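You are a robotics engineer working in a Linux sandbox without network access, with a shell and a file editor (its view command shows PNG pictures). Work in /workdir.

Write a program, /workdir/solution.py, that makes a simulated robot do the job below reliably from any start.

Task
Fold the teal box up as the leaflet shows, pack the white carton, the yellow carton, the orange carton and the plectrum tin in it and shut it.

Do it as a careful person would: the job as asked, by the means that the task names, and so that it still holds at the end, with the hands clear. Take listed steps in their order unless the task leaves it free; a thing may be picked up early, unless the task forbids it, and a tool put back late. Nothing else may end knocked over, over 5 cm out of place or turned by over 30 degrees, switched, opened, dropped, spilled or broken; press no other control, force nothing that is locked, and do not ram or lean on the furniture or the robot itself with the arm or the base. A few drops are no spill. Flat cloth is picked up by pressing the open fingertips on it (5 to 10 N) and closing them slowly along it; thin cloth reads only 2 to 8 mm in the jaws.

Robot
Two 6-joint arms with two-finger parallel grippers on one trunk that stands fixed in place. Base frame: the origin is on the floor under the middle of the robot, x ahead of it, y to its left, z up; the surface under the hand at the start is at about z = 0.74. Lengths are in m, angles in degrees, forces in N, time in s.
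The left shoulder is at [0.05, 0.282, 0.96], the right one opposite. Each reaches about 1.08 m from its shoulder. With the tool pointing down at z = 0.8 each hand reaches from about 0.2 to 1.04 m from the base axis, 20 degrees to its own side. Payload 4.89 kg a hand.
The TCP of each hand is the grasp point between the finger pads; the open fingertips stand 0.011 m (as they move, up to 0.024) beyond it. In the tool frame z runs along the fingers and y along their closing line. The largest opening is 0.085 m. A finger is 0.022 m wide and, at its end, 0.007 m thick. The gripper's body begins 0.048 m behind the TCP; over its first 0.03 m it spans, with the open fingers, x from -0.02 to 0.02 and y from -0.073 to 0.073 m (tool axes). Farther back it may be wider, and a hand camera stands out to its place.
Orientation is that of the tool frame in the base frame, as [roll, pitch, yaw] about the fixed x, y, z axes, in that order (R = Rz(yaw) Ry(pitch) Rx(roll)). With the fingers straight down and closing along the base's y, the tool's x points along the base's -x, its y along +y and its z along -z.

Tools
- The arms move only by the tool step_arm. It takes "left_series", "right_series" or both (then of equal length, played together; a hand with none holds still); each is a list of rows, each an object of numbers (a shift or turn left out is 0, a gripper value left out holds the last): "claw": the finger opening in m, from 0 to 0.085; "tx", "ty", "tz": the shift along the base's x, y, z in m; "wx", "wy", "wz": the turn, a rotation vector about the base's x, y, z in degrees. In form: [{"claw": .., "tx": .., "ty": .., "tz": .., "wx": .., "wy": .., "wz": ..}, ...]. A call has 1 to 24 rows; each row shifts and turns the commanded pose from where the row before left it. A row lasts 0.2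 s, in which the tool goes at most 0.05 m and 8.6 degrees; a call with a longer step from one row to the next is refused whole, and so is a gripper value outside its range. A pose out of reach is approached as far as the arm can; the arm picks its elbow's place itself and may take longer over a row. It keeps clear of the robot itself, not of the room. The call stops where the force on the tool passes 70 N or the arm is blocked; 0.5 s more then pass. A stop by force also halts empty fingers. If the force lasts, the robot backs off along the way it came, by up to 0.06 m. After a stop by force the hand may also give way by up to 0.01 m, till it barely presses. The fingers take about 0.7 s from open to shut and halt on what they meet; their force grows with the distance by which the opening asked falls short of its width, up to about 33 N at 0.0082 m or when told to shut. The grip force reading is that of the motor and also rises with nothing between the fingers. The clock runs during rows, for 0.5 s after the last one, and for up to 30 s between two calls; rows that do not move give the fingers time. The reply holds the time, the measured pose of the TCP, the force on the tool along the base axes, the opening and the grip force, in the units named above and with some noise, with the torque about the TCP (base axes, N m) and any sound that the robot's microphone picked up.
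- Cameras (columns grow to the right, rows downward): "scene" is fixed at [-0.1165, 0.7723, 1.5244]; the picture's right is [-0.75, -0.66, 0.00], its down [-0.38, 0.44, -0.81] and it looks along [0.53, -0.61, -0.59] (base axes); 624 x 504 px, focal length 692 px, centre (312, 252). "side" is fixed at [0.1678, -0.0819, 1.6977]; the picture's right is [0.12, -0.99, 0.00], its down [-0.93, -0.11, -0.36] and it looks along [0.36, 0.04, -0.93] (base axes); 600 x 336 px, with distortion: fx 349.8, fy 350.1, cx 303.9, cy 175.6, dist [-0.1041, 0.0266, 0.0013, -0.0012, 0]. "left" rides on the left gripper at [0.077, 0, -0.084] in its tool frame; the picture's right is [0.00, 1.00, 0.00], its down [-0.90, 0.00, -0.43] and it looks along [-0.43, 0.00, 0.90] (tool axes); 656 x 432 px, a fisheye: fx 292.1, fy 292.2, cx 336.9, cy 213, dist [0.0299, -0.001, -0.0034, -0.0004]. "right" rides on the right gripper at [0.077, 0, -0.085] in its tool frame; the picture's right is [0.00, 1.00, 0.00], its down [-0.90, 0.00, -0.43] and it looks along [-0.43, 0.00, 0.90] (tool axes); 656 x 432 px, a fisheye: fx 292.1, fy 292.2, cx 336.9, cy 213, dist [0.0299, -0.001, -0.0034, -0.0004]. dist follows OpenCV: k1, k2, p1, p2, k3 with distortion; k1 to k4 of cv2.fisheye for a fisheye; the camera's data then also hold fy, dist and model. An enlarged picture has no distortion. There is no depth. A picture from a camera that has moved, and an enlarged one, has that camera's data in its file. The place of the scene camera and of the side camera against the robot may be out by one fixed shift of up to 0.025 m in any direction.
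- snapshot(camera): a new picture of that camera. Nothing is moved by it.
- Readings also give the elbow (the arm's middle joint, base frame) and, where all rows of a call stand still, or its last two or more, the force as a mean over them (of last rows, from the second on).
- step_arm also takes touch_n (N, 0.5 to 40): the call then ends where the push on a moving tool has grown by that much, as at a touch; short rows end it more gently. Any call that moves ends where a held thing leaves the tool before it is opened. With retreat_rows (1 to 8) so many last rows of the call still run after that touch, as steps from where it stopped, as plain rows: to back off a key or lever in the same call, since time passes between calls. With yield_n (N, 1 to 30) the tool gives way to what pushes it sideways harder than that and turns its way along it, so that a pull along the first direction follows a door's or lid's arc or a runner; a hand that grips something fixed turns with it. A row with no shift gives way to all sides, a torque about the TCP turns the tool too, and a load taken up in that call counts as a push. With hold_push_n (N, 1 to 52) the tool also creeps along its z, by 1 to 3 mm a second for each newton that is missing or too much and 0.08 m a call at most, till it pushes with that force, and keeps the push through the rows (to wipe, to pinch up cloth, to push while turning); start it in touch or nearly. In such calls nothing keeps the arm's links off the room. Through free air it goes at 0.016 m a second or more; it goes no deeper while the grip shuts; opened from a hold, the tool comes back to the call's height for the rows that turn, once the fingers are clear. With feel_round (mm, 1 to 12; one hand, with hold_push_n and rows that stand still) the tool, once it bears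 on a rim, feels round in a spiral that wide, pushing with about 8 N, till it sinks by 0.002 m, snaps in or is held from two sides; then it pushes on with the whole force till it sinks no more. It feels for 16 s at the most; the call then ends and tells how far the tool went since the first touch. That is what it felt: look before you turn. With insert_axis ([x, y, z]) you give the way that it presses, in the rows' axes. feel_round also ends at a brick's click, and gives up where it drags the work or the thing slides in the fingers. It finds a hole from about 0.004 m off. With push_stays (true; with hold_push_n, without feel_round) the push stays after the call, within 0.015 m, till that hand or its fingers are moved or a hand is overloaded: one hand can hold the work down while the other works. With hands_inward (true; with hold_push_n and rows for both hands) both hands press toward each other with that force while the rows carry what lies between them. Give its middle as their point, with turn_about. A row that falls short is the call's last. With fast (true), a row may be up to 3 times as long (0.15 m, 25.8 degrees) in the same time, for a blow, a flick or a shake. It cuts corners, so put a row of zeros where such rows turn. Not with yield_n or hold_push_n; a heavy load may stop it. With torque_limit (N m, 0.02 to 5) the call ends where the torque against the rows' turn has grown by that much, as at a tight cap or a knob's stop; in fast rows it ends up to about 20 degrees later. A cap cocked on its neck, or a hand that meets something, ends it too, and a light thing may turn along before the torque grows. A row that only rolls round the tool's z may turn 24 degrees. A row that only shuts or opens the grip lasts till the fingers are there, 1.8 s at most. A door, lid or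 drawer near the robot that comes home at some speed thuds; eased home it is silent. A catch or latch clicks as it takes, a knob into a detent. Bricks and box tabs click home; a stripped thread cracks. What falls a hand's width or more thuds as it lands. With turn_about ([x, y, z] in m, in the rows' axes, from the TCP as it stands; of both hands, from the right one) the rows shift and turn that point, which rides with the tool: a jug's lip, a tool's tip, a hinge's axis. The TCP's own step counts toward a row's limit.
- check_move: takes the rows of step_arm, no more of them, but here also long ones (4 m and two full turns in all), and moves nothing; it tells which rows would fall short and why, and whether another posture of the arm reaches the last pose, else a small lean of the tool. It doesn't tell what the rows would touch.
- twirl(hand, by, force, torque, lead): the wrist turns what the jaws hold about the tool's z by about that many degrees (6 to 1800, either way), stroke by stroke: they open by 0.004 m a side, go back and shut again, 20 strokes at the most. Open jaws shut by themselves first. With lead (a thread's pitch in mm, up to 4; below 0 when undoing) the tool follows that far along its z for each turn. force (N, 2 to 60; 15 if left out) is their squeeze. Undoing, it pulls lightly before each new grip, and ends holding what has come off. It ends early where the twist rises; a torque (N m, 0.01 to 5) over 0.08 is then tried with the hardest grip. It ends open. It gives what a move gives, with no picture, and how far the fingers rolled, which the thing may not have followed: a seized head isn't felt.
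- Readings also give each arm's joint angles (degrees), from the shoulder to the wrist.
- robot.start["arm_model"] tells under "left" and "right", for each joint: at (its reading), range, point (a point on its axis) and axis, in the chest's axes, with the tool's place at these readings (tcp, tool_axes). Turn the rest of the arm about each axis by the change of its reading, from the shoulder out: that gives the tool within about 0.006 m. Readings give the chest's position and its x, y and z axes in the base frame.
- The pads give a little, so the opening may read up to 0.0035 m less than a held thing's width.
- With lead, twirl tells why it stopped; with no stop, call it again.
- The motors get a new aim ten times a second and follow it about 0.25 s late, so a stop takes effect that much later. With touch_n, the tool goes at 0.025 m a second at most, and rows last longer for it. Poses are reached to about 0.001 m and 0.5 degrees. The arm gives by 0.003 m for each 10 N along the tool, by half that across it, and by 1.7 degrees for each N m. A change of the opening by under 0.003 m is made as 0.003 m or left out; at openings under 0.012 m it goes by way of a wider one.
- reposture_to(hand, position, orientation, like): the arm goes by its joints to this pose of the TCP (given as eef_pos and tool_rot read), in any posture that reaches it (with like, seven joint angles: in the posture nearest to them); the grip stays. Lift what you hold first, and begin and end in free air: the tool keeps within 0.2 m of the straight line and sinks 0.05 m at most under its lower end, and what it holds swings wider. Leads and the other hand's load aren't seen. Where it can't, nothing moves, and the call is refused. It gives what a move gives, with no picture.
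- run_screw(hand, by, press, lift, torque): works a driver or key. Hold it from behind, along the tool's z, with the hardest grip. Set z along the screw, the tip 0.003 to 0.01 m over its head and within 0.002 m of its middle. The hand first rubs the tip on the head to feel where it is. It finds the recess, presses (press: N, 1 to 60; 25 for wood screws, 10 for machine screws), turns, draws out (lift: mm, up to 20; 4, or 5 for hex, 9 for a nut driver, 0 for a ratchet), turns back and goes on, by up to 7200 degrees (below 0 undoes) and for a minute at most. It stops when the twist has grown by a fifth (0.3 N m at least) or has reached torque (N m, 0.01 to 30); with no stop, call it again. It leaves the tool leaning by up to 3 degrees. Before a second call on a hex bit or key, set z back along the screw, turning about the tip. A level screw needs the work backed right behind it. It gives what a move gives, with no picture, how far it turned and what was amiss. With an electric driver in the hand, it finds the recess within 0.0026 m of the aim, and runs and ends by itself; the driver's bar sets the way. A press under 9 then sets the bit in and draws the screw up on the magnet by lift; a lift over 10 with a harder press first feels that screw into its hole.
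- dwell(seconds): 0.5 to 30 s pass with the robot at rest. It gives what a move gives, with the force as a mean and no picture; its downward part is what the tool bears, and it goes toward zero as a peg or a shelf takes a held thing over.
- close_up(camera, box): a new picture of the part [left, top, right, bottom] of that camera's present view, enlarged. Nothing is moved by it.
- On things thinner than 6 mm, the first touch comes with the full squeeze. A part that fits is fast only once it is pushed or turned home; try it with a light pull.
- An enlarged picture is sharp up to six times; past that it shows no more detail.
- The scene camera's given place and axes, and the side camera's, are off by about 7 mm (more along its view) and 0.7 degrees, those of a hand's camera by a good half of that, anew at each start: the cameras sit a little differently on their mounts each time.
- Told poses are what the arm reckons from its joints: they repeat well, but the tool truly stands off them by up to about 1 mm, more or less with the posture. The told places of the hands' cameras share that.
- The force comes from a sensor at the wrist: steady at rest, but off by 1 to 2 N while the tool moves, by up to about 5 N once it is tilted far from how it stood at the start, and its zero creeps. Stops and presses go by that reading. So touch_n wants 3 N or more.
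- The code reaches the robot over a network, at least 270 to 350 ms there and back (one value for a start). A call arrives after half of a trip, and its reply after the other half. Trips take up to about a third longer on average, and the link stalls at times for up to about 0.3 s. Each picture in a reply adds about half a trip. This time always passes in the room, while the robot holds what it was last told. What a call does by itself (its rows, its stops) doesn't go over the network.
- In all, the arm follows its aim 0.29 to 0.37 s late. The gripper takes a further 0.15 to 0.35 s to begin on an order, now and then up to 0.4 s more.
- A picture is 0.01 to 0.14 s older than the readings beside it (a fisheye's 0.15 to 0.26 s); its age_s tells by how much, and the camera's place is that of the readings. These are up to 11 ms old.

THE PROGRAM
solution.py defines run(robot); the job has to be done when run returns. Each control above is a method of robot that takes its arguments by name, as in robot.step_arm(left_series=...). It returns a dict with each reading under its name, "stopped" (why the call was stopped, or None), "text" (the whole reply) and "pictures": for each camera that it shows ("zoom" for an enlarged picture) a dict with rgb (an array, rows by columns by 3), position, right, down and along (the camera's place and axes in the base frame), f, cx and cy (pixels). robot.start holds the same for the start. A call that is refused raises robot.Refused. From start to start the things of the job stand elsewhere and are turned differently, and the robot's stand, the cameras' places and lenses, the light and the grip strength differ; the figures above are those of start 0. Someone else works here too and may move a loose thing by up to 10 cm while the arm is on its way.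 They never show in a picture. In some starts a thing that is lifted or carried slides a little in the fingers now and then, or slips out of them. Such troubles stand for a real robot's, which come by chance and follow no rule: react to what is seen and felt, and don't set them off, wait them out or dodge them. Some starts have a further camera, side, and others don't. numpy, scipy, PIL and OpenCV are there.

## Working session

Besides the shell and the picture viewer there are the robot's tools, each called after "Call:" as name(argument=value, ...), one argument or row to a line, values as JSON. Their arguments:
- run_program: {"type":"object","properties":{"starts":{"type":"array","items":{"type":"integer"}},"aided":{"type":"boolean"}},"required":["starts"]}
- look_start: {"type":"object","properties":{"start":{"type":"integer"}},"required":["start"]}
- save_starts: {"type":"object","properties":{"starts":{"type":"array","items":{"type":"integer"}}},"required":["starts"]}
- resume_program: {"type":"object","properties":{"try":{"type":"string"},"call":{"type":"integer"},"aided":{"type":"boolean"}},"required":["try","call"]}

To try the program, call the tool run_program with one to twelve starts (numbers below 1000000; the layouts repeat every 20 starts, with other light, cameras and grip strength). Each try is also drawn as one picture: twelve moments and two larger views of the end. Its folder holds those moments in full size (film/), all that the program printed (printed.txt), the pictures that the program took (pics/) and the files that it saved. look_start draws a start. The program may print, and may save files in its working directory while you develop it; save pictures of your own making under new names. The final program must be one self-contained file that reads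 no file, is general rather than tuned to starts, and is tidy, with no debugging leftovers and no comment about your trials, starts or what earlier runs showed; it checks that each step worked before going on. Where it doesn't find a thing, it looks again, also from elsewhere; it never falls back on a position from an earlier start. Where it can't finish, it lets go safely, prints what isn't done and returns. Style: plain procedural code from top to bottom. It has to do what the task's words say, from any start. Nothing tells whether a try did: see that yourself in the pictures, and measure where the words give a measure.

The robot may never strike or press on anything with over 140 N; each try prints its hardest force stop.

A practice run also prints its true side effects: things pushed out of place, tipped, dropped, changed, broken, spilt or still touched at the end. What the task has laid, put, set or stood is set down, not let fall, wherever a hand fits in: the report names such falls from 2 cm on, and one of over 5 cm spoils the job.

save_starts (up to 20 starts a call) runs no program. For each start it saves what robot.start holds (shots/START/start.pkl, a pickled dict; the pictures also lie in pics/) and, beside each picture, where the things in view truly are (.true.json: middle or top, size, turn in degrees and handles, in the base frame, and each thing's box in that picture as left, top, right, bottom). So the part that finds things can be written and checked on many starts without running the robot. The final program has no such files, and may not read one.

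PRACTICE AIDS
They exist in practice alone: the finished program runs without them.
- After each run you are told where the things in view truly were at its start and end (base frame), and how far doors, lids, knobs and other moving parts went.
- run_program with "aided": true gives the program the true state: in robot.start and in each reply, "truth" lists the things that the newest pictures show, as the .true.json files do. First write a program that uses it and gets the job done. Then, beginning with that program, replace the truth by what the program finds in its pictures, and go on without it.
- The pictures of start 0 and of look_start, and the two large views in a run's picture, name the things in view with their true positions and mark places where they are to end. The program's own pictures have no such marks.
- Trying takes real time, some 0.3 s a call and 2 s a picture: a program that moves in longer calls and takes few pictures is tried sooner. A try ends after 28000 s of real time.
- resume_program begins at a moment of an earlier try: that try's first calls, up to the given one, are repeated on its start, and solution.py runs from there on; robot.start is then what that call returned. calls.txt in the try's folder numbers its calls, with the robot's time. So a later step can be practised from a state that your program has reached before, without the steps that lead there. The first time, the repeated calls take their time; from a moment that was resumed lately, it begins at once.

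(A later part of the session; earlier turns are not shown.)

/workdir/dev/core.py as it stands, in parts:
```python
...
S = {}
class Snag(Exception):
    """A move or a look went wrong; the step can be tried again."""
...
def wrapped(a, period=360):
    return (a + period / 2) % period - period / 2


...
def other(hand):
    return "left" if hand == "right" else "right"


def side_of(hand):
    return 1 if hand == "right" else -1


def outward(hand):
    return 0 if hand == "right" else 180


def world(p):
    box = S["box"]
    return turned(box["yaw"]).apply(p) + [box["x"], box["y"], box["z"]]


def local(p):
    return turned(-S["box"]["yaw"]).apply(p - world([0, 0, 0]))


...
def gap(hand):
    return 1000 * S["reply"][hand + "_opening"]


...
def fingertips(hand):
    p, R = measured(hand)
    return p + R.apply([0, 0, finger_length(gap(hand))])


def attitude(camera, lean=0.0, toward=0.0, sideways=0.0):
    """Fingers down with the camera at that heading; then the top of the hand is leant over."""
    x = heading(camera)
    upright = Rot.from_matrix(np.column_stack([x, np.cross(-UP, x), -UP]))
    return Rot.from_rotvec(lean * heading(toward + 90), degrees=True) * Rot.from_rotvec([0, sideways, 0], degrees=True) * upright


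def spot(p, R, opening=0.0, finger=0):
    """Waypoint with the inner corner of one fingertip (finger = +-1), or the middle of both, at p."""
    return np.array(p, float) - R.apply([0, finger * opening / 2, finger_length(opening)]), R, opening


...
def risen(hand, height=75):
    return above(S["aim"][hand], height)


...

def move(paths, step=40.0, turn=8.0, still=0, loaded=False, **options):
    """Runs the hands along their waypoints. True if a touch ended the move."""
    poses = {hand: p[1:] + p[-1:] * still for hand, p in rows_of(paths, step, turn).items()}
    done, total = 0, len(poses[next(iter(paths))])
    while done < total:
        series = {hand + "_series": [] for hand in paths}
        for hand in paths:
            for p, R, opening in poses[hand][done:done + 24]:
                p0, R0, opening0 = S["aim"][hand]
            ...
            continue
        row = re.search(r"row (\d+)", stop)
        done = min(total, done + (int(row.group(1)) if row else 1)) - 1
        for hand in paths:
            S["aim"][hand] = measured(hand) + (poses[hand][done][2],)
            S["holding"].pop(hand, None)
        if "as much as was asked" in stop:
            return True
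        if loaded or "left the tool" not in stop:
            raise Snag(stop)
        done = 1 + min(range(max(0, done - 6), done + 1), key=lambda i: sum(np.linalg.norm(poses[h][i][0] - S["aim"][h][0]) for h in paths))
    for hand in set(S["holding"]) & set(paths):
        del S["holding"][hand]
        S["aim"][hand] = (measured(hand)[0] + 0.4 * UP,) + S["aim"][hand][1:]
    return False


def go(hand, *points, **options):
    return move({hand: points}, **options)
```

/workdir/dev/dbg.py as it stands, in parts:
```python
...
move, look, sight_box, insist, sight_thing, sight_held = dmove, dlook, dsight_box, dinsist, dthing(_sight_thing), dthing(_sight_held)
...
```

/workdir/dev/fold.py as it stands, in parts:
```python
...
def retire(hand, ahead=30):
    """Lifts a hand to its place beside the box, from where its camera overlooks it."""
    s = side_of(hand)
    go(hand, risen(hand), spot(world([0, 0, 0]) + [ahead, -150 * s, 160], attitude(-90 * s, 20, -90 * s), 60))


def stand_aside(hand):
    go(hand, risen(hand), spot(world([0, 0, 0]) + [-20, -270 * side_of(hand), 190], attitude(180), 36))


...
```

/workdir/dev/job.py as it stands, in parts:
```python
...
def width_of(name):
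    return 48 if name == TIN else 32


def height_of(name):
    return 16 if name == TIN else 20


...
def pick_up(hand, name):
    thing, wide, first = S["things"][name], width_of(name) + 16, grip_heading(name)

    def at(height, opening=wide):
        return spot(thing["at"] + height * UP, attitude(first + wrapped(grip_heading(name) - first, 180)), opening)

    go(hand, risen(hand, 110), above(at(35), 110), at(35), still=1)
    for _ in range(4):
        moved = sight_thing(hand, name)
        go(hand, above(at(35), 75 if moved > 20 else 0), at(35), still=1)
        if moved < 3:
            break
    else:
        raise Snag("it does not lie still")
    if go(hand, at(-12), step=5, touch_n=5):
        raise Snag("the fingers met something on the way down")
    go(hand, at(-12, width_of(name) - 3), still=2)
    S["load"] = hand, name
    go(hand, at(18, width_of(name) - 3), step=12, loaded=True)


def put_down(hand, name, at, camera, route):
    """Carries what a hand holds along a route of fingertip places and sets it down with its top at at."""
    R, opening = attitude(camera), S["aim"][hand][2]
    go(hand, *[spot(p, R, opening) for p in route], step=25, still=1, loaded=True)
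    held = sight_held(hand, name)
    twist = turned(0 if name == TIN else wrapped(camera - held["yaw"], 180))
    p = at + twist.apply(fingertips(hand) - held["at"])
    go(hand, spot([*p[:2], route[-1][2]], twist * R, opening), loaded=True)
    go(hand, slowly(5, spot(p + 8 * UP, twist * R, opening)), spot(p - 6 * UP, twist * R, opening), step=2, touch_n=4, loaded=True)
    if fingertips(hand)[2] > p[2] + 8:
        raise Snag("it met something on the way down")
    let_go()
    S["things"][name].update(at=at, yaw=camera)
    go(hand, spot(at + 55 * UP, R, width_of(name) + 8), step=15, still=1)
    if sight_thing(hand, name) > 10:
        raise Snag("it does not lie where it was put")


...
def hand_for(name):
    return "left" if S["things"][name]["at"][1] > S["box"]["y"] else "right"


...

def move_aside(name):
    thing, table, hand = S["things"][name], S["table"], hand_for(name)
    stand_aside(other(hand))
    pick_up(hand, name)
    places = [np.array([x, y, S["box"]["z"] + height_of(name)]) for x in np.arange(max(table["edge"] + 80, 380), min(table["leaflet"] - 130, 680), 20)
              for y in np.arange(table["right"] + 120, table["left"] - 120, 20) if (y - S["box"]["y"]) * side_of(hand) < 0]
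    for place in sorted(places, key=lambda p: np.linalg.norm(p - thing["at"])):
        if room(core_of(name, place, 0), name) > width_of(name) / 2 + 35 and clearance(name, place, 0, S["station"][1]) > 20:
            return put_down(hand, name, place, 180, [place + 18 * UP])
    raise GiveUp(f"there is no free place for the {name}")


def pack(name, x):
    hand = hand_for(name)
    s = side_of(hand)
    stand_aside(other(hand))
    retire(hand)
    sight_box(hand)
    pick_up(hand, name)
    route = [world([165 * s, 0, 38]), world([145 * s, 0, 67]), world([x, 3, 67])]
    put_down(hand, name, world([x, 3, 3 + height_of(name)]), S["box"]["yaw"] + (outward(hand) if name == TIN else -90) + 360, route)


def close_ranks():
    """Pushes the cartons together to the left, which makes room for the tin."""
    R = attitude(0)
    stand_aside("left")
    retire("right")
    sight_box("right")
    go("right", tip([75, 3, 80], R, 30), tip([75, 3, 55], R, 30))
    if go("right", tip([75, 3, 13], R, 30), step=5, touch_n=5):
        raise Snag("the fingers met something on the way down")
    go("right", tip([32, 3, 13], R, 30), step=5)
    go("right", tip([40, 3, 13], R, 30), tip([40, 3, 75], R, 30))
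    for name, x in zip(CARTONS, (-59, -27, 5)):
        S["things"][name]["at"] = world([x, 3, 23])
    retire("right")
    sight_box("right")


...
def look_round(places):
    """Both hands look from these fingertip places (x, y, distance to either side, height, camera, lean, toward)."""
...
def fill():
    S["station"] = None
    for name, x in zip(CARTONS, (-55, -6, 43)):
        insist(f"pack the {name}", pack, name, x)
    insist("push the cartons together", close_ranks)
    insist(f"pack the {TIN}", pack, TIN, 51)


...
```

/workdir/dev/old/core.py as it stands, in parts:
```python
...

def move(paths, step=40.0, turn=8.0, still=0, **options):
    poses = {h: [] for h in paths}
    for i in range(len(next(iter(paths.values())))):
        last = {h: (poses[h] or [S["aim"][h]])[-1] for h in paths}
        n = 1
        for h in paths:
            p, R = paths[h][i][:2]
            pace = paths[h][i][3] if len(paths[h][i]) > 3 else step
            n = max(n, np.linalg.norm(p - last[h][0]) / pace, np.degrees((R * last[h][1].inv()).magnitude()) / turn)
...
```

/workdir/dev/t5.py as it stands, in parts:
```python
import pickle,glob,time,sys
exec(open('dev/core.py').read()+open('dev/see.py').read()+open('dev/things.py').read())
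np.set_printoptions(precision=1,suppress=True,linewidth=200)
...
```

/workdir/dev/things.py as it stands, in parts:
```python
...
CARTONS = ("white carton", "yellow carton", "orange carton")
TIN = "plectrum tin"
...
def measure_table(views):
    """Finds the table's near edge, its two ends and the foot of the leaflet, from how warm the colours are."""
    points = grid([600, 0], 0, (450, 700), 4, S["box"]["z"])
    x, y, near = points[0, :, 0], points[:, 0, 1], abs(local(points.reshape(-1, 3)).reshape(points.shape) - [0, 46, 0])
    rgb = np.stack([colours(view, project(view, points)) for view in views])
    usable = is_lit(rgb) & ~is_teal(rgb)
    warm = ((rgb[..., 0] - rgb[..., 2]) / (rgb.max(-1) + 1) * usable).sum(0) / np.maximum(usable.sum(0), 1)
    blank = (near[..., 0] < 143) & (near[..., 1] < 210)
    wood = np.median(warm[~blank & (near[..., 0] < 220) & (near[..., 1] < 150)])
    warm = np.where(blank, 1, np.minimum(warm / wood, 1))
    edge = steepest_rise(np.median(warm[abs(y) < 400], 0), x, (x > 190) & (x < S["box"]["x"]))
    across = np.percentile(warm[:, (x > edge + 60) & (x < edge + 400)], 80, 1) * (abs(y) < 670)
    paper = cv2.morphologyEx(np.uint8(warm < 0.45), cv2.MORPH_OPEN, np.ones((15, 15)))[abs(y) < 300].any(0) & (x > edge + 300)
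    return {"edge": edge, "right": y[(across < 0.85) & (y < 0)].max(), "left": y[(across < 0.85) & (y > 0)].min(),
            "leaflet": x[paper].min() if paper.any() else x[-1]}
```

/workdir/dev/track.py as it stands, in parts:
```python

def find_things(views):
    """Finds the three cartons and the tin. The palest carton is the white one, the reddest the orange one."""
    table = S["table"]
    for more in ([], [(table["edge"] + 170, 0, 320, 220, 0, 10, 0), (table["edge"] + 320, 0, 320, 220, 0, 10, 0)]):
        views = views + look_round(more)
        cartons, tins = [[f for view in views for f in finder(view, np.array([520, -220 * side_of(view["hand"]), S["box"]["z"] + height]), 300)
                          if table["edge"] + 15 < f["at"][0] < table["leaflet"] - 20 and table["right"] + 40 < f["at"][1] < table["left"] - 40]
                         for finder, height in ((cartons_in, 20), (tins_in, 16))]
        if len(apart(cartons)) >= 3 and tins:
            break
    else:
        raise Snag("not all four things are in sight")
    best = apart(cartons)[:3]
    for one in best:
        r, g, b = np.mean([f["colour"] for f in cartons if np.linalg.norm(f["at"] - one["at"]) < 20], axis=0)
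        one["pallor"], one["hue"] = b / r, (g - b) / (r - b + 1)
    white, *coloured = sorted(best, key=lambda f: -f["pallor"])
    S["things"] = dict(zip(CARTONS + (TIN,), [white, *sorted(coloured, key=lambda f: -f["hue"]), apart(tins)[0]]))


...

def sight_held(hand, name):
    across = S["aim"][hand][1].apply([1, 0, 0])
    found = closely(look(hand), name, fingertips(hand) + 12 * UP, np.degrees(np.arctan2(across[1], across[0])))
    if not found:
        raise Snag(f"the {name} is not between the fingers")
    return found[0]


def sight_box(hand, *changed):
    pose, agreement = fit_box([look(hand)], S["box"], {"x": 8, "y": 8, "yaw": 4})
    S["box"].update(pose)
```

```bash
cd /workdir; cut -c1-250 runs/051_start20/log.txt | grep -v "retire<\|stand_aside" | sed 's/ err \[[^]]*\] F/ F/' | head -150
```

```text
== 9 roll the front wall
#135 BOX hold<roll_front [523.5   5.3 -86.9] moved [-0.1 -0.1  0. ] err [-0.5 -0.7  0.1] front=37 ledge=18 inner=25 LS=87 LFE=87 LBE=-41 RS=88 RFE=87 RBE=-41
#136 t=291.2 roll_front<insist r [  32.5 -122.8   48.7] F [ 0.6 -0.1  0.6] o 0.0 | hold [ 1.3 -0.4 32.2] 
#138 t=299.4 roll_front<insist r [ 32.8 -39.7  48.1] F [-1.2 -1.7  5.3] o 0.0 | hold [ 1.   0.  31.9] 
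#140 t=303.6 roll_front<insist l [-32.  -46.5  35.5] F [-0.5 -0.1  0. ] o 55.4 
#141 t=305.6 roll_front<insist l [-31.3 -41.4  26.6] F [-0.2  0.2  3.2] o 40.3 
#142 t=307.8 roll_front<insist r [ 57.7 -52.7  71.4] F [-0.2 -0.3  0.6] o 0.0 
#144 t=311.5 roll_front<insist l [-32.  -47.6  18.7] F [0.6 1.2 2.1] o 27.4 
#145 t=313.1 roll_front<insist l [-31.8 -50.1  16.1] F [-0.   0.9  2.5] o 22.7 
#146 t=315.5 roll_front<insist l [-32.5 -51.9  15.5] F [1.2 3.2 6.8] o 20.2 
#147 t=317.9 roll_front<insist l [-32.2 -53.9  15.2] F [-1.5  4.4 11.8] o 15.1 
#148 t=320.2 roll_front<insist l [-32.2 -56.1  15.3] F [-1.   1.2 11.4] o 9.4 
#149 t=321.4 lock_front<roll_front r [ 57.3 -52.8  53.9] F [ 0.5 -0.4  0.6] o 0.0 
#150 t=323.9 lock_front<roll_front r [ 56.9 -52.4  49. ] F [ 1.7 -4.7 23.1] o 0.0 
#151 t=325.7 lock_front<roll_front r [ 56.9 -52.2  48.8] F [ 2.8 -4.7 29.8] o 0.0 heard: click, click
#152 t=326.9 lock_front<roll_front r [ 57.3 -52.9  71.2] F [-0.6 -0.9  0.9] o 0.0 
#153 t=329.8 roll_front<insist l [-32.6 -56.3  14.8] F [-0.1  0.5 -0.3] o 30.2 
#156 BOX roll_front<insist [523.5   6.5 -86.9] moved [-0.   1.1  0. ] err [ 0.5 -0.5  0.1] front=89 ledge=90(80) inner=90(98) LS=89 LFE=90 LBE=-41 RS=89 RFE=90 RBE=-41
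== 10 fold the left back ear
#158 t=342.4 settle<hold r [94.5  2.5 30.3] F [-0.2  0.2  0.6] o 36.0 
#159 t=344.4 settle<hold r [94.3  2.7 30. ] F [ 0.1 -0.3  0.7] o 2.9 
#160 t=346.2 settle<hold r [93.7  2.8 30.2] F [1.2 0.5 0.7] o 2.9 
#161 t=347.8 settle<hold r [94.3  2.8 30.1] F [ 0.4 -0.1  0.7] o 36.0 
#163 BOX settle<hold [500.2  -2.2 -90.4] moved [ 0.2 -2.2 -0.4] err [ 0.2 -0.2 -0.4] front=89 ledge=90(80) inner=90(98) LS=89 LFE=90 LBE=-41 RS=89 RFE=90 RBE=-41
#165 t=359.5 press_on<hold r [40.5  2.2  8.5] F [-0.   0.1  1.3] o 0.0 
#166 t=361.5 press_on<hold r [40.2  2.   6.1] F [-0.4 -0.7 22.6] o 0.0 
#167 BOX hold<fold_ear [500.3  -2.5 -90.3] moved [ 0.1 -0.2  0.2] err [ 0.3 -0.5 -0.3] front=89 ledge=90(80) inner=90(98) LS=89 LFE=90 LBE=-41 RS=89 RFE=90 RBE=-41
#168 t=366.2 fold_ear<insist l [-93.9  92.8  23.7] F [ 0.  -0.3 -0.5] o 76.3 | hold [-0.8 -1.  30.7] 
#169 t=367.6 fold_ear<insist l [-92.1  92.9  23.7] F [ 4.1  0.6 -0.8] o 4.0 | hold [-0.8 -0.7 30.4] 
#171 t=375.7 fold_ear<insist l [-74.3  20.7  25.3] F [15.1  1.1 -1.9] o 5.0 | hold [-7.1 -1.2 30.4] 
#172 t=379.5 fold_ear<insist l [-54.4  55.6  24.7] F [ 0.1 -0.4 -0.6] o 24.1 | hold [-6.7 -0.6 30.1] 
#173 t=381.5 fold_ear<insist l [-57.   55.2  93.1] F [ 0.1 -0.1 -1. ] o 24.1 | hold [-5.4 -0.6 30.2] 
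#175 BOX confirm<fold_ear [500.4  -0.3 -90.2] moved [0.1 2.2 0.1] err [ 0.4 -0.3 -0.2] front=89 ledge=90(80) inner=90(98) LS=92 LFE=90 LBE=85 RS=89 RFE=90 RBE=-41
== 11 fold the right back ear
#177 t=389.1 press_on<hold l [-37.6  -0.2   6.7] F [ 0.2  0.4 -0.5] o 0.0 
#178 t=391.1 press_on<hold l [-37.5  -0.1   5.9] F [-2.1 -0.9 23.1] o 0.0 
#179 BOX hold<fold_ear [499.4  -0.6 -90.3] moved [-1.  -0.3 -0.1] err [ 0.4  0.4 -0.3] front=89 ledge=90(80) inner=90(98) LS=92 LFE=90 LBE=85 RS=89 RFE=90 RBE=-41
#180 t=395.9 fold_ear<insist r [93.6 93.9 23.2] F [0.4 0.2 0.3] o 76.3 | hold [-3.2 -1.5 30.7] 
#181 t=397.9 fold_ear<insist r [91.7 94.  23.2] F [-6.3  1.1  0. ] o 4.3 | hold [-2.8 -1.4 30.5] 
#183 t=406.1 fold_ear<insist r [75.1 21.5 24.6] F [-14.6   1.7  -2.6] o 4.7 | hold [ 7.8  0.  29.2] 
#184 t=409.9 fold_ear<insist r [54.5 56.3 24.6] F [0.2 0.6 0.2] o 24.1 | hold [ 5.5  0.8 29.1] 
#185 t=411.8 fold_ear<insist r [56.6 56.  92.7] F [ 0.9 -0.2  0.4] o 24.1 | hold [ 5.3  0.7 29. ] 
#187 BOX confirm<fold_ear [499.3  -3.8 -90.9] moved [-0.1 -3.2 -0.6] err [-0.7  0.2 -0.9] front=90 ledge=90(80) inner=90(98) LS=92 LFE=90 LBE=85 RS=92 RFE=90 RBE=85
== 12 fold the right wing
#189 t=419.5 press_on<hold l [-44.5 159.3   6.8] F [0.2 0.8 1.3] o 60.1 
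#190 t=421.5 press_on<hold l [-44.3 158.9   5.9] F [-4.  -1.5 22.3] o 64.8 
#191 BOX hold<fold_wing [498.6  -2.2 -90.8] moved [-0.7  1.6  0.1] err [-0.4 -0.2 -0.8] front=90 ledge=90 inner=90 LS=92 LFE=90 LBE=85 RS=92 RFE=90 RBE=85
#192 t=425.8 prise<crease r [113.8 173.2   8.1] F [0.4 0.7 0.9] o 36.0 | hold [-4.5 -2.6 29.9] 
#193 t=427.5 prise<crease r [114.1 173.5   4.8] F [0.1 1.  2.3] o 36.0 | hold [-4.5 -2.2 29.8] STOP stopped in row 4 (right hand): the force on the tool changed by as much as was asked; the commanded pose now l 
#194 t=429.5 prise<crease r [104.  172.2   4.1] F [ 8.7 -1.1  3.5] o 37.4 | hold [-4.8 -2.  29.5] 
#195 t=430.6 prise<crease r [103.4 172.3   4.5] F [14.  -1.8  4.5] o 38.9 | hold [-5.  -2.1 29.6] 
#196 t=433.4 prise<crease r [ 94.5 172.7  27.2] F [14.1 -0.7  6.3] o 38.9 | hold [-5.1 -1.6 29.1] 
#197 t=435.9 prise<crease r [113.9 172.5  22.9] F [0.6 0.2 0.1] o 36.0 | hold [-4.8 -2.1 29.7] 
#198 t=441.6 bend<crease r [ 43.5 173.2  11.4] F [2.1 1.  3.6] o 36.4 | hold [-4.8 -1.9 29.5] 
#199 t=444.2 bend<crease r [100.1 172.8  77. ] F [0.1 0.3 0.3] o 36.0 | hold [-4.7 -1.6 29.2] 
#201 BOX confirm<fold_wing [498.7  -2.8 -90.6] moved [ 0.2 -0.6  0.2] err [-0.3  0.2 -0.6] front=90 ledge=90 inner=90 LS=92 LFE=90 LBE=85 RS=92 RFE=90 RBE=85 RW=93
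== 13 fold the flap
#203 BOX hold<fold_flap [498.8  -2.6 -90.5] moved [0.1 0.2 0.1] err [-0.2  0.4 -0.5] front=90 ledge=90 inner=90 LS=92 LFE=90 LBE=85 RS=92 RFE=90 RBE=85 RW=93
#204 t=453.7 prise<crease r [ 42.4 238.9   7.4] F [-0.2 -0.4  0.4] o 36.0 | hold [-5.6 -2.8 30.3] 
#205 t=455.5 prise<crease r [ 42.4 239.3   4.6] F [-0.3  0.3  0.2] o 36.0 | hold [-5.4 -2.8 30.4] STOP stopped in row 5 (right hand): the force on the tool changed by as much as was asked; the commanded pose now l 
#206 t=457.5 prise<crease r [ 43.6 228.1   4.6] F [ 2.8 13.3  0.7] o 38.5 | hold [-4.5 -4.9 30.5] 
#207 t=460.3 prise<crease r [ 43.6 218.9  27.9] F [ 2.3 10.7  2.9] o 38.2 | hold [-4.4 -4.5 30.5] 
#208 t=461.9 prise<crease r [ 42.3 237.1  24.4] F [-0.1  0.2  0.2] o 36.0 | hold [-4.  -4.6 30.5] 
#209 t=466.2 bend<crease r [ 43.8 185.5  29.4] F [-0.3 15.8  2.3] o 39.2 | hold [ -3.5 -10.9  31.9] 
#210 t=469.2 bend<crease r [ 42.8 222.3  77.1] F [ 0.2  0.4 -0.2] o 36.4 | hold [-1.8 -4.6 29.9] 
#212 BOX confirm<fold_flap [496.3   0.8 -92.1] moved [-2.5  3.5 -1.6] err [-0.7 -0.2 -0.1] front=90 ledge=90 inner=90 flap=52 LS=92 LFE=90 LBE=85 RS=92 RFE=90 RBE=85 RW=93
== 14 fold the left wing
#215 t=478.6 press_on<hold r [ 45.3 160.    7.3] F [ 0.  -1.1  4.3] o 60.8 
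#216 t=480.6 press_on<hold r [ 45.2 160.4   6.5] F [ 3.5 -2.6 23.9] o 64.8 
#217 BOX hold<fold_wing [496.7   1.1 -92.4] moved [ 0.4  0.2 -0.3] err [-0.3  0.1 -0.4] front=90 ledge=90 inner=90 flap=52 LS=92 LFE=90 LBE=85 RS=92 RFE=90 RBE=85 RW=93
#218 t=484.9 prise<crease l [-113.5  173.     7.9] F [-0.1 -0.2 -0.6] o 36.0 | hold [ 4.5 -3.5 31.3] 
#219 t=486.7 prise<crease l [-113.4  172.5    3.9] F [0.  1.3 1. ] o 36.0 | hold [ 4.5 -3.  31. ] STOP stopped in row 5 (left hand): the force on the tool changed by as much as was asked; the commanded pose now li 
#220 t=488.7 prise<crease l [-105.1  173.4    4.1] F [-11.7  -0.4   0.6] o 38.2 | hold [ 4.6 -2.8 30.7] 
#221 t=489.8 prise<crease l [-104.9  173.4    4.1] F [-13.   -0.7   0.7] o 38.5 | hold [ 4.9 -2.8 30.8] 
#222 t=492.6 prise<crease l [-95.5 174.1  27.3] F [-12.1   0.3   4. ] o 38.2 | hold [ 5.5 -2.3 30.8] 
#223 t=495.0 prise<crease l [-114.9  174.1   24.9] F [ 0.2  0.1 -0.8] o 36.0 | hold [ 5.1 -2.6 31.2] 
#224 t=500.8 bend<crease l [-44.4 174.4  12.4] F [-1.9  0.5  2.1] o 36.4 | hold [ 5.1 -2.5 31. ] 
#225 t=503.4 bend<crease l [-100.6  174.2   77.1] F [-0.1  0.3 -1.3] o 36.0 | hold [ 5.  -2.3 30.5] 
#227 BOX confirm<fold_wing [496.9   0.8 -92.4] moved [ 0.3 -0.3 -0. ] err [-0.1 -0.2 -0.4] front=90 ledge=90 inner=90 flap=52 LS=92 LFE=90 LBE=85 LW=92 RS=92 RFE=90 RBE=85 RW=93
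== 15 raise the back wall
#230 t=516.2 press_on<hold l [-35.8 -20.8   6. ] F [-0.2  0.3 -0.9] o 0.0 
#231 t=518.2 press_on<hold l [-36.1 -21.    2.5] F [-2.  -1.7 21.3] o 0.0 
#232 BOX hold<raise_back [496.4   0.9 -92.4] moved [-0.6  0.1  0.1] err [-0.6 -0.1 -0.4] front=89 ledge=89(80) inner=89(98) flap=52 LS=92 LFE=90 LBE=85 LW=92 RS=92 RFE=90 RBE=85 RW=93
#233 t=523.8 raise_back<insist r [ 86.7 161.   15.8] F [-0.9  0.2  0.1] o 36.0 | hold [-2.1 -2.6 30.1] 
#234 t=525.1 raise_back<insist r [ 86.6 160.9  16.6] F [ 1.  -0.1 -0.1] o 2.9 | hold [-2.  -2.4 30.2] 
#236 t=533.5 raise_back<insist r [ 88.3  49.2 104.3] F [ 5.1  7.2 -8.6] o 2.9 | hold [-1.7 -5.9 31.5] 
#237 t=536.4 raise_back<insist r [ 86.2 109.2  92.3] F [-0.6 -2.6 -6.9] o 3.2 | hold [-2.3 -2.  30.8] 
#238 t=538.4 raise_back<insist r [ 86.5 110.4  92.1] F [ 1.7  1.3 -0.1] o 36.0 | hold [-2.2 -1.3 30.1] 
#239 t=539.8 raise_back<insist r [ 86.5  62.2 130. ] F [0.6 1.7 0.2] o 36.0 | hold [-2.4 -0.5 29.7] 
#241 BOX confirm<raise_back [496.8   0.9 -92.5] moved [ 0.4 -0.  -0.1] err [-1.2 -0.1 -0.5] front=89 ledge=89(80) inner=89(98) back=40 flap=52 LS=91 LFE=90 LBE=87 LW=92 RS=91 RFE=90 RBE=87 RW=93
== 16 pack the white carton
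#244 BOX pack<insist [497.6   0.7 -92.2] moved [ 0.8 -0.2  0.3] err [-0.4 -0.3 -0.2] front=89 ledge=89(80) inner=89(98) back=40 flap=52 LS=91 LFE=90 LBE=87 LW=91 RS=91 RFE=90 RBE=87 RW=93
#245 t=556.2 pick_up<pack l [-243.7 -127.5   54.5] F [ 0.  -0.3 -0.6] o 48.2 
#246 THING sight_thing white carton local [-244.  -127.6   20. ] yaw 0 moved 0.7 err [ 1.5 -0.5 -0.2] 0 tilt 0
#247 t=558.5 pick_up<pack l [-244.8 -127.    54.4] F [-0.1 -0.3 -0.6] o 48.2 
#248 t=561.5 pick_up<pack l [-244.7 -127.1    7.5] F [-0.1 -0.5 -0.7] o 48.2 
#249 t=563.1 pick_up<pack l [-244.7 -127.     7.7] F [ 0.1 -0.4 -0.1] o 32.0 
#250 t=564.7 pick_up<pack l [-245.  -127.2   38.1] F [ 0.  -0.3 -1.5] o 32.0 
#251 t=568.5 put_down<pack l [-55.    3.9  67.1] F [-0.1 -0.7 -1.2] o 32.0 
#252 THING sight_held white carton local [-54.5   3.4  79.1] yaw 178 score 1.10 off [-0.5 -0.5 12. ] err [ 2.1 -1.  -0.1] -0 tilt 0
#253 t=570.3 put_down<pack l [-56.1   4.   66.7] F [-0.3 -0.4 -1.2] o 32.0 
#254 t=574.4 put_down<pack l [-56.    4.3  10.3] F [ 0.2 -0.2  0.2] o 32.0 STOP stopped in row 16 (left hand): the force on the tool changed by as much as was asked; the commanded pose now l 
#255 t=576.4 let_go<put_down l [-56.    4.3  11.2] F [ 0.4 -0.2 -0.3] o 40.3 
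#256 t=578.0 let_go<put_down l [-56.1   4.   36.3] F [ 0.2 -0.3 -1.1] o 40.3 
#257 t=579.8 put_down<pack l [-55.1   3.   78.1] F [-0.1 -0.8 -0.9] o 40.3 
#258 THING sight_thing white carton local [-56.    3.5  23. ] yaw -2 moved 1.5 err [ 1.3 -0.5 -0.2] 0 tilt 0
== 17 pack the yellow carton
#261 BOX pack<insist [497.7   1.7 -92.2] moved [0.1 1.  0. ] err [-0.3 -0.3 -0.2] front=89 ledge=89(80) inner=89(98) back=40 flap=52 LS=91 LFE=90 LBE=87 LW=91 RS=91 RFE=90 RBE=87 RW=93
#262 t=590.2 pick_up<pack l [-242.1   15.2   54.1] F [ 0.  -0.2 -0.5] o 48.2 
#263 THING sight_thing yellow carton local [-240.1   15.3   20. ] yaw -2 moved 1.8 err [ 1.2 -1.  -0.2] 0 tilt 0
#264 t=592.5 pick_up<pack l [-241.    15.1   54.4] F [ 0.1 -0.3 -0.5] o 48.2 
#265 t=595.5 pick_up<pack l [-240.8   15.3    7.4] F [ 0.1 -0.1 -0.6] o 48.2 
#266 t=597.7 pick_up<pack l [-240.8   15.3    6.9] F [ 0.1 -0.2 -0.9] o 31.7 
#267 t=599.3 pick_up<pack l [-240.9   15.    37.1] F [ 0.  -0.8 -1.7] o 31.7 
#268 t=602.8 put_down<pack l [-6.6  2.8 66.2] F [-0.2 -0.2 -1.8] o 31.7 
#269 THING sight_held yellow carton local [-6.6  4.3 78.2] yaw 178 score 1.08 off [ 1.5 -0.1 12. ] err [ 3.2  0.1 -1.9] -0 tilt 0
#270 t=604.6 put_down<pack l [-5.9  1.3 66. ] F [-0.2 -0.2 -1.8] o 31.7 
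#271 t=608.8 put_down<pack l [-5.8  1.4  9.1] F [ 0.  -0.2 -0.9] o 31.7 STOP stopped in row 17 (left hand): the force on the tool changed by as much as was asked; the commanded pose now l 
#272 t=610.8 let_go<put_down l [-5.8  1.4 10.1] F [ 0.1 -0.3 -0.8] o 40.3 
#273 t=612.3 let_go<put_down l [-6.2  1.1 35.1] F [ 0.   0.  -0.7] o 40.3 
#274 t=614.1 put_down<pack l [-6.8  2.6 77.7] F [ 0.1  0.  -0.8] o 40.3 
#275 THING sight_thing yellow carton local [-5.4  1.5 23. ] yaw -3 moved 2.0 err [ 1.4 -1.  -0.2] -1 tilt 0
== 18 pack the orange carton
#278 BOX pack<insist [497.4   2.  -92.7] moved [-0.3  0.3 -0.5] err [-0.6  0.  -0.7] front=89 ledge=89(80) inner=89(98) back=40 flap=52 LS=91 LFE=90 LBE=87 LW=91 RS=91 RFE=90 RBE=87 RW=90
#279 t=624.1 pick_up<pack r [251.2  76.5  56. ] F [0.8 0.4 1.4] o 47.9 
#280 THING sight_thing orange carton local [250.6  88.3  20. ] yaw 80 moved 12.4 err [-0.1  0.6 -0.2] -0 tilt 0
#281 t=626.4 pick_up<pack r [251.   88.1  55.3] F [0.  0.7 1. ] o 47.9 
#282 THING sight_thing orange carton local [250.6  87.8  20. ] yaw 80 moved 0.5 err [-0.5  0.7 -0.2] -0 tilt 0
#283 t=628.6 pick_up<pack r [251.1  87.   55.1] F [-0.2  0.3  0.9] o 47.9 
#284 t=631.6 pick_up<pack r [250.8  87.9   8.4] F [0.7 0.  0. ] o 47.9 
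#285 t=633.2 pick_up<pack r [250.6  87.8   8.7] F [0.4 0.6 0.6] o 32.0 
#286 t=634.7 pick_up<pack r [250.9  87.2  38.4] F [ 0.9  0.7 -0.4] o 32.0 
#287 t=638.3 put_down<pack r [150.1  -0.1  60.7] F [0.2 0.8 0.7] o 28.8 STOP stopped in row 13 (right hand): the held thing left the tool; the commanded pose is now the measured one 
PRINT Trying again to pack the orange carton: stopped in row 13 (right hand): the held thing left the tool; the commanded pose is now the measured one
#288 t=642.4 stand_back<insist r [150.6  -0.4  20.3] F [0.7 0.9 2. ] o 28.8 STOP stopped in row 16 (right hand): the force on the tool changed by as much as was asked; the commanded pose now  
#289 t=644.3 let_go<stand_back r [150.6  -0.5  21.5] F [0.6 0.4 1.5] o 40.0 
#290 t=645.9 let_go<stand_back r [150.7  -0.1  46.2] F [0.4 0.2 0.6] o 40.0 
#295 BOX pack<insist [497.8   1.8 -92.6] moved [ 0.3 -0.2  0.1] err [-0.2 -0.2 -0.6] front=89 ledge=89(80) inner=89(98) back=40 flap=52 LS=91 LFE=90 LBE=87 LW=91 RS=91 RFE=90 RBE=87 RW=90
#296 t=657.4 pick_up<pack r [250.2  87.5  55.5] F [0.3 0.5 1.1] o 47.9 
PRINT Trying again to pack the orange carton: the orange carton is not in sight
#302 BOX pack<insist [497.2   1.8 -92.6] moved [-0.5  0.   0. ] err [-0.8 -0.2 -0.6] front=89 ledge=89(80) inner=89(98) back=40 flap=52 LS=91 LFE=90 LBE=87 LW=91 RS=91 RFE=90 RBE=87 RW=90
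#303 t=671.3 pick_up<pack r [250.1  87.3  55.7] F [0.2 0.7 0.9] o 47.9 
PRINT Trying again to pack the orange carton: the orange carton is not in sight
#309 BOX pack<insist [497.4   1.2 -92.6] moved [ 0.2 -0.6 -0. ] err [-0.6 -0.8 -0.6] front=89 ledge=89(80) inner=89(98) back=40 flap=52 LS=91 LFE=90 LBE=87 LW=91 RS=91 RFE=90 RBE=87 RW=90
#310 t=684.5 pick_up<pack r [249.1  88.   56.9] F [0.4 0.  1.2] o 47.9 
PRINT Trying again to pack the orange carton: the orange carton is not in sight
PRINT The job is not done: could not pack the orange carton
```

View /workdir/runs/051_start20/film.png

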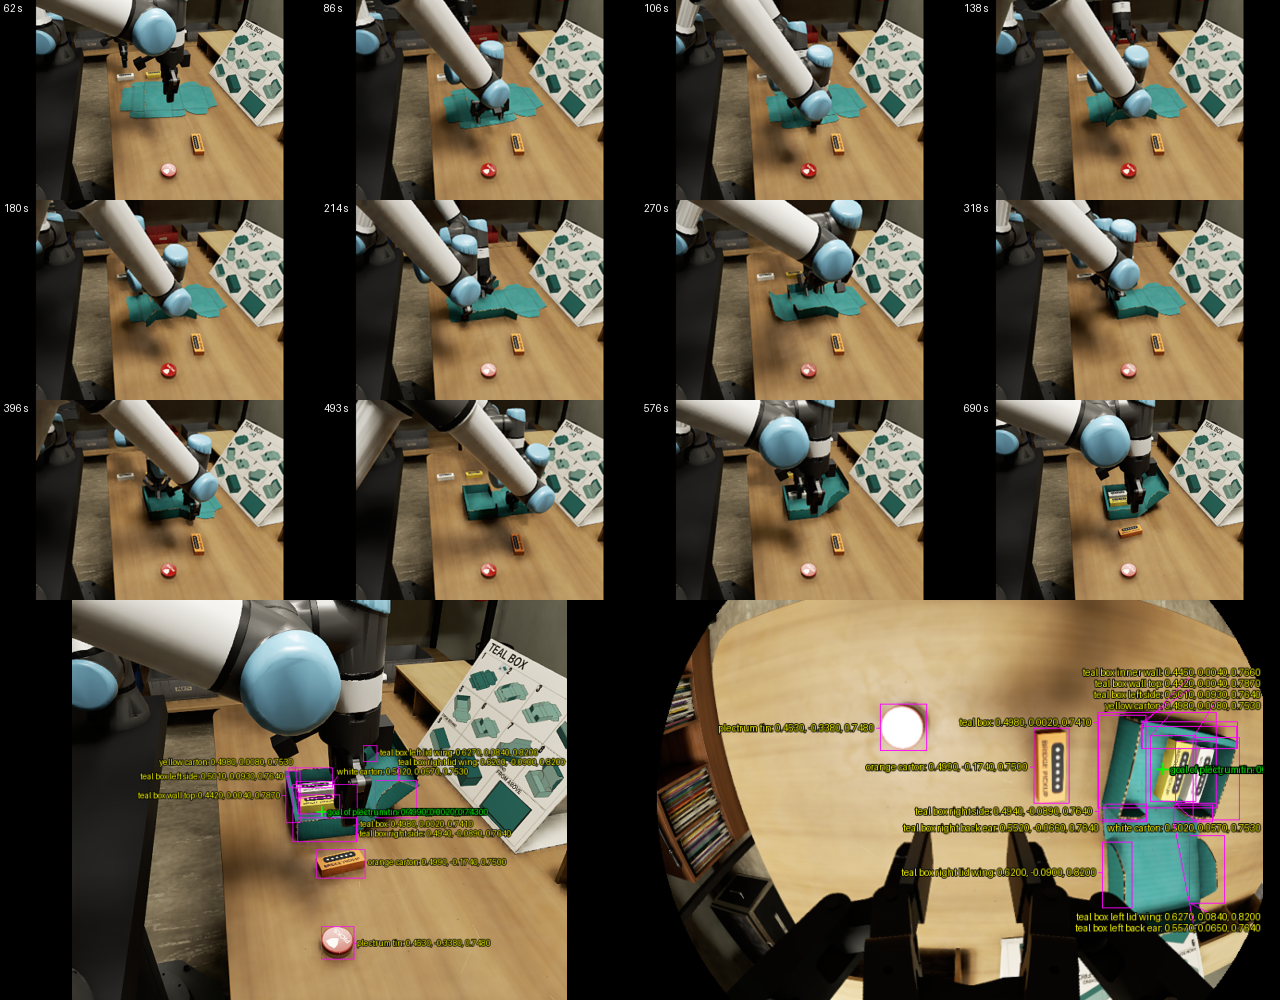

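```bash
cd /workdir; python3 - <<'E'
s=open('dev/core.py').read()
s=s.replace('still=0, loaded=False, **options):','still=0, **options):')
s=s.replace('''        if loaded or "left the tool" not in stop:
            raise Snag(stop)
''','''        if "left the tool" not in stop:
            raise Snag(stop)
        check_load()
''')
s=s.replace('''def move(paths, step''','''def check_load():
    """Raises a Snag if what a hand carried is gone from its fingers, and notes where that was."""
    if S["load"]:
        hand, name = S["load"]
        if "left the tool" in (S["reply"]["stopped"] or "") or gap(hand) < S["aim"][hand][2] + 0.8:
            S["load"], S["things"][name]["at"][:2] = None, fingertips(hand)[:2]
            raise Snag("it slipped out of the fingers")


def move(paths, step''')
open('dev/core.py','w').write(s)

s=open('dev/job.py').read()
s=s.replace(', loaded=True','')
s=s.replace('''    held = sight_held(hand, name)
''','''    check_load()
    held = sight_held(hand, name)
''')
s=s.replace('''    go(hand, at(18, width_of(name) - 3), step=12)
''','''    check_load()
    go(hand, at(18, width_of(name) - 3), step=12)
''')
s=s.replace('''def move_aside(name):
    thing, table, hand = S["things"][name], S["table"], hand_for(name)
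''','''def move_aside(name):
    if S["attempt"]:
        hunt(name)
    thing, table, hand = S["things"][name], S["table"], hand_for(name)
''')
a=s.index('def pack(name, x):'); b=s.index('def close_ranks')
s=s[:a]+'''def lies_at(name, x):
    thing = S["things"][name]
    askew = 0 if name == TIN else abs(wrapped(thing["yaw"] - S["box"]["yaw"] - 90, 180))
    return np.linalg.norm((local(thing["at"]) - [x, 3, 0])[:2]) < 8 and askew < 8


def pack(name, x):
    if S["attempt"]:
        hunt(name)
    hand = hand_for(name)
    s = side_of(hand)
    stand_aside(other(hand))
    retire(hand)
    sight_box(hand)
    if lies_at(name, x):
        return
    pick_up(hand, name)
    route = [world([165 * s, 0, 38]), world([135 * s, 0, 65]), world([x, 3, 65])]
    put_down(hand, name, world([x, 3, 3 + height_of(name)]), S["box"]["yaw"] + (outward(hand) if name == TIN else -90) + 360,
             route[2 * (abs(local(fingertips(hand))[0]) < 90):])


'''+s[b:]
s=s.replace('zip(CARTONS, (-55, -6, 43))','zip(CARTONS, (-6, -55, 43))').replace('zip(CARTONS, (-59, -27, 5))','zip(CARTONS, (-27, -59, 5))')
open('dev/job.py','w').write(s)

s=open('dev/track.py').read()
s=s.replace('''def sight_held(''','''def hunt(name):
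    """Looks for a thing anew: from high above its last known place, then from all over the table."""
    thing, hand, edge = S["things"][name], hand_for(name), S["table"]["edge"]
    others = [t["at"] for n, t in S["things"].items() if n != name]
    stand_aside(other(hand))
    go(hand, risen(hand, 170), spot([thing["at"][0] + 30, thing["at"][1], S["box"]["z"] + 170], attitude(180), 60), still=1)
    for places in (None, [(470, 0, 190, 345, 0, 12, 0)], [(630, 0, 190, 345, 0, 8, 0)], [(edge + 170, 0, 320, 220, 0, 10, 0), (edge + 320, 0, 320, 220, 0, 10, 0)]):
        found = [f for view in (look_round(places) if places else [look(hand)]) for f in (tins_in if name == TIN else cartons_in)(view, thing["at"], 220)
                 if on_table(f["at"]) and all(np.linalg.norm((f["at"] - at)[:2]) > 25 for at in others)]
        if found:
            best = min(found, key=lambda f: np.linalg.norm(f["at"] - thing["at"]))
            return thing.update(at=best["at"], yaw=best["yaw"])
    raise Snag(f"the {name} is nowhere to be seen")


def sight_held(''')
s=s.replace('''def find_things(views):''','''def on_table(at):
    return S["table"]["edge"] + 15 < at[0] < S["table"]["leaflet"] - 20 and abs(at[1]) < 500


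def find_things(views):''')
s=s.replace('''                          if table["edge"] + 15 < f["at"][0] < table["leaflet"] - 20 and table["right"] + 40 < f["at"][1] < table["left"] - 40]
''','''                          if on_table(f["at"])]
''')
open('dev/track.py','w').write(s)

s=open('dev/things.py').read()
a=s.index('    across = np.percentile'); b=s.index('    paper =')
s=s[:a]+s[b:]
s=s.replace('''    return {"edge": edge, "right": y[(across < 0.85) & (y < 0)].max(), "left": y[(across < 0.85) & (y > 0)].min(),
            "leaflet": x[paper].min() if paper.any() else x[-1]}''','''    return {"edge": edge, "leaflet": x[paper].min() if paper.any() else x[-1]}''').replace("near edge, its two ends and the foot","near edge and the foot")
open('dev/things.py','w').write(s)
s=open('dev/job.py').read()
s=s.replace('np.arange(table["right"] + 120, table["left"] - 120, 20)','np.arange(-440, 441, 20)')
open('dev/job.py','w').write(s)
E
grep -n "table\[" dev/*.py | grep -v "^dev/t[0-9]" | cut -c1-170; python3 dev/mk.py aided from=051_start20:15
```

```text
dev/job.py:100:    places = [np.array([x, y, S["box"]["z"] + height_of(name)]) for x in np.arange(max(table["edge"] + 80, 380), min(table["leaflet"] - 130, 680), 20)
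dev/see.py:175:            x, y, _ = table[row + 300 // step, column + 300 // step]
dev/track.py:10:    for more in ([], [(table["edge"] + 170, 0, 320, 220, 0, 10, 0), (table["edge"] + 320, 0, 320, 220, 0, 10, 0)]):
051_start20 call 241 t 543.3 ['241 543.7 s snapshot']
```

Call:
resume_program(
  try="051_start20",
  call=241,
  aided=true,
)

```text
start 20: the program ran to its end; ended at 857 s after 140 calls; force stops 2, the hardest at 74 N; side effects: none; picture: runs/052_start20/film.png
truly, at the start (base frame, m): teal box middle [0.498, 0.055, 0.742], turned -99.0 degrees; white carton middle [0.418, 0.225, 0.75], turned 33.0 degrees; teal box inside top [0.5, 0.055, 0.743], turned -99.0 degrees; yellow carton middle [0.521, 0.242, 0.75], turned -2.0 degrees; orange carton middle [0.574, -0.253, 0.75], turned 80.0 degrees; plectrum tin middle [0.453, -0.338, 0.748], turned 120.0 degrees; teal box left lid wing middle [0.673, 0.132, 0.742], turned to 0.0 degrees (shut 90.0, open 0.0); teal box left back ear middle [0.596, 0.155, 0.742], turned to 0.0 degrees (shut 90.0, open 0.0); teal box left side middle [0.516, 0.168, 0.742], turned to -0.0 degrees (shut 90.0, open 0.0); teal box right back ear middle [0.56, -0.07, 0.742], turned to 0.0 degrees (shut 90.0, open 0.0); teal box right lid wing middle [0.641, -0.072, 0.742], turned to 0.0 degrees (shut 90.0, open 0.0); teal box lid middle [0.654, 0.03, 0.742], turned to 0.0 degrees (shut 90.0, open 0.0); teal box back wall middle [0.579, 0.043, 0.742], turned to 0.0 degrees (shut 90.0, open 0.0); teal box left front ear middle [0.433, 0.181, 0.742], turned to -0.0 degrees (shut 90.0, open 0.0); teal box lid flap middle [0.726, 0.019, 0.741], turned to 0.0 degrees (shut 90.0, open 0.0); teal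 box right side middle [0.48, -0.057, 0.742], turned to -0.0 degrees (shut 90.0, open 0.0)
truly, at the end (base frame, m): teal box middle [0.499, 0.05, 0.741], turned -121.0 degrees; white carton middle [0.513, 0.061, 0.753], turned -27.0 degrees; teal box inside top [0.5, 0.049, 0.743], turned -121.0 degrees; yellow carton middle [0.519, 0.102, 0.753], turned -31.0 degrees; orange carton middle [0.497, 0.032, 0.753], turned -26.0 degrees; plectrum tin middle [0.456, 0.006, 0.751], turned -178.0 degrees; teal box right lid wing middle [0.54, -0.078, 0.818], turned to 84.8 degrees (shut 90.0, open 0.0); teal box lid flap middle [0.618, -0.021, 0.879], turned to -8.0 degrees (shut 90.0, open 0.0); teal box right back ear middle [0.514, -0.037, 0.764], turned to 84.8 degrees (shut 90.0, open 0.0); teal box left front ear middle [0.484, 0.133, 0.765], turned to 89.6 degrees (shut 90.0, open 0.0); teal box right side middle [0.451, -0.029, 0.764], turned to 89.0 degrees (shut 90.0, open 0.0); teal box lid middle [0.598, -0.01, 0.811], turned to 51.0 degrees (shut 90.0, open 0.0); teal box left side middle [0.546, 0.129, 0.764], turned to 89.0 degrees (shut 90.0, open 0.0); teal box wall top middle [0.451, 0.079, 0.787], turned to 85.0 degrees (shut 90.0, open 0.0); teal box front wall middle [0.448, 0.081, 0.764], turned to 89.4 degrees (shut 90.0, open 0.0); teal box inner wall middle [0.454, 0.077, 0.765], turned to 94.1 degrees (shut 90.0, open 0.0)
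truly, parts that move: teal box left lid wing turns from 90 (shut) to 0 (open) degrees: 0 at the start, 0 to 165.4 on the way, 84.8 at the end; teal box left back ear turns from 90 (shut) to 0 (open) degrees: 0 at the start, -40.6 to 148.7 on the way, 84.8 at the end; teal box left side turns from 90 (shut) to 0 (open) degrees: -0 at the start, -0 to 91.7 on the way, 89 at the end; teal box right back ear turns from 90 (shut) to 0 (open) degrees: 0 at the start, -40.7 to 148.9 on the way, 84.8 at the end; teal box right lid wing turns from 90 (shut) to 0 (open) degrees: 0 at the start, 0 to 168.3 on the way, 84.8 at the end; teal box lid turns from 90 (shut) to 0 (open) degrees: 0 at the start, -3.6 to 93.6 on the way, 51 at the end; teal box back wall turns from 90 (shut) to 0 (open) degrees: 0 at the start, -0.1 to 83.9 on the way, 22.6 at the end; teal box left front ear turns from 90 (shut) to 0 (open) degrees: -0 at the start, -0 to 90.9 on the way, 89.6 at the end
Trying again to shut the lid: the lid stands at 48 degrees only
Trying again to shut the lid: the lid stands at 53 degrees only
Trying again to shut the lid: stopped in row 8 (right hand): the force on the tool passed its limit at 74 N (the readings are from after the stop); the commanded pose is now the measured one
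Trying again to shut the lid: stopped in row 13 (right hand): the force on the tool passed its limit at 72 N (the readings are from after the stop); the commanded pose is now the measured one
The job is not done: could not shut the lid
```

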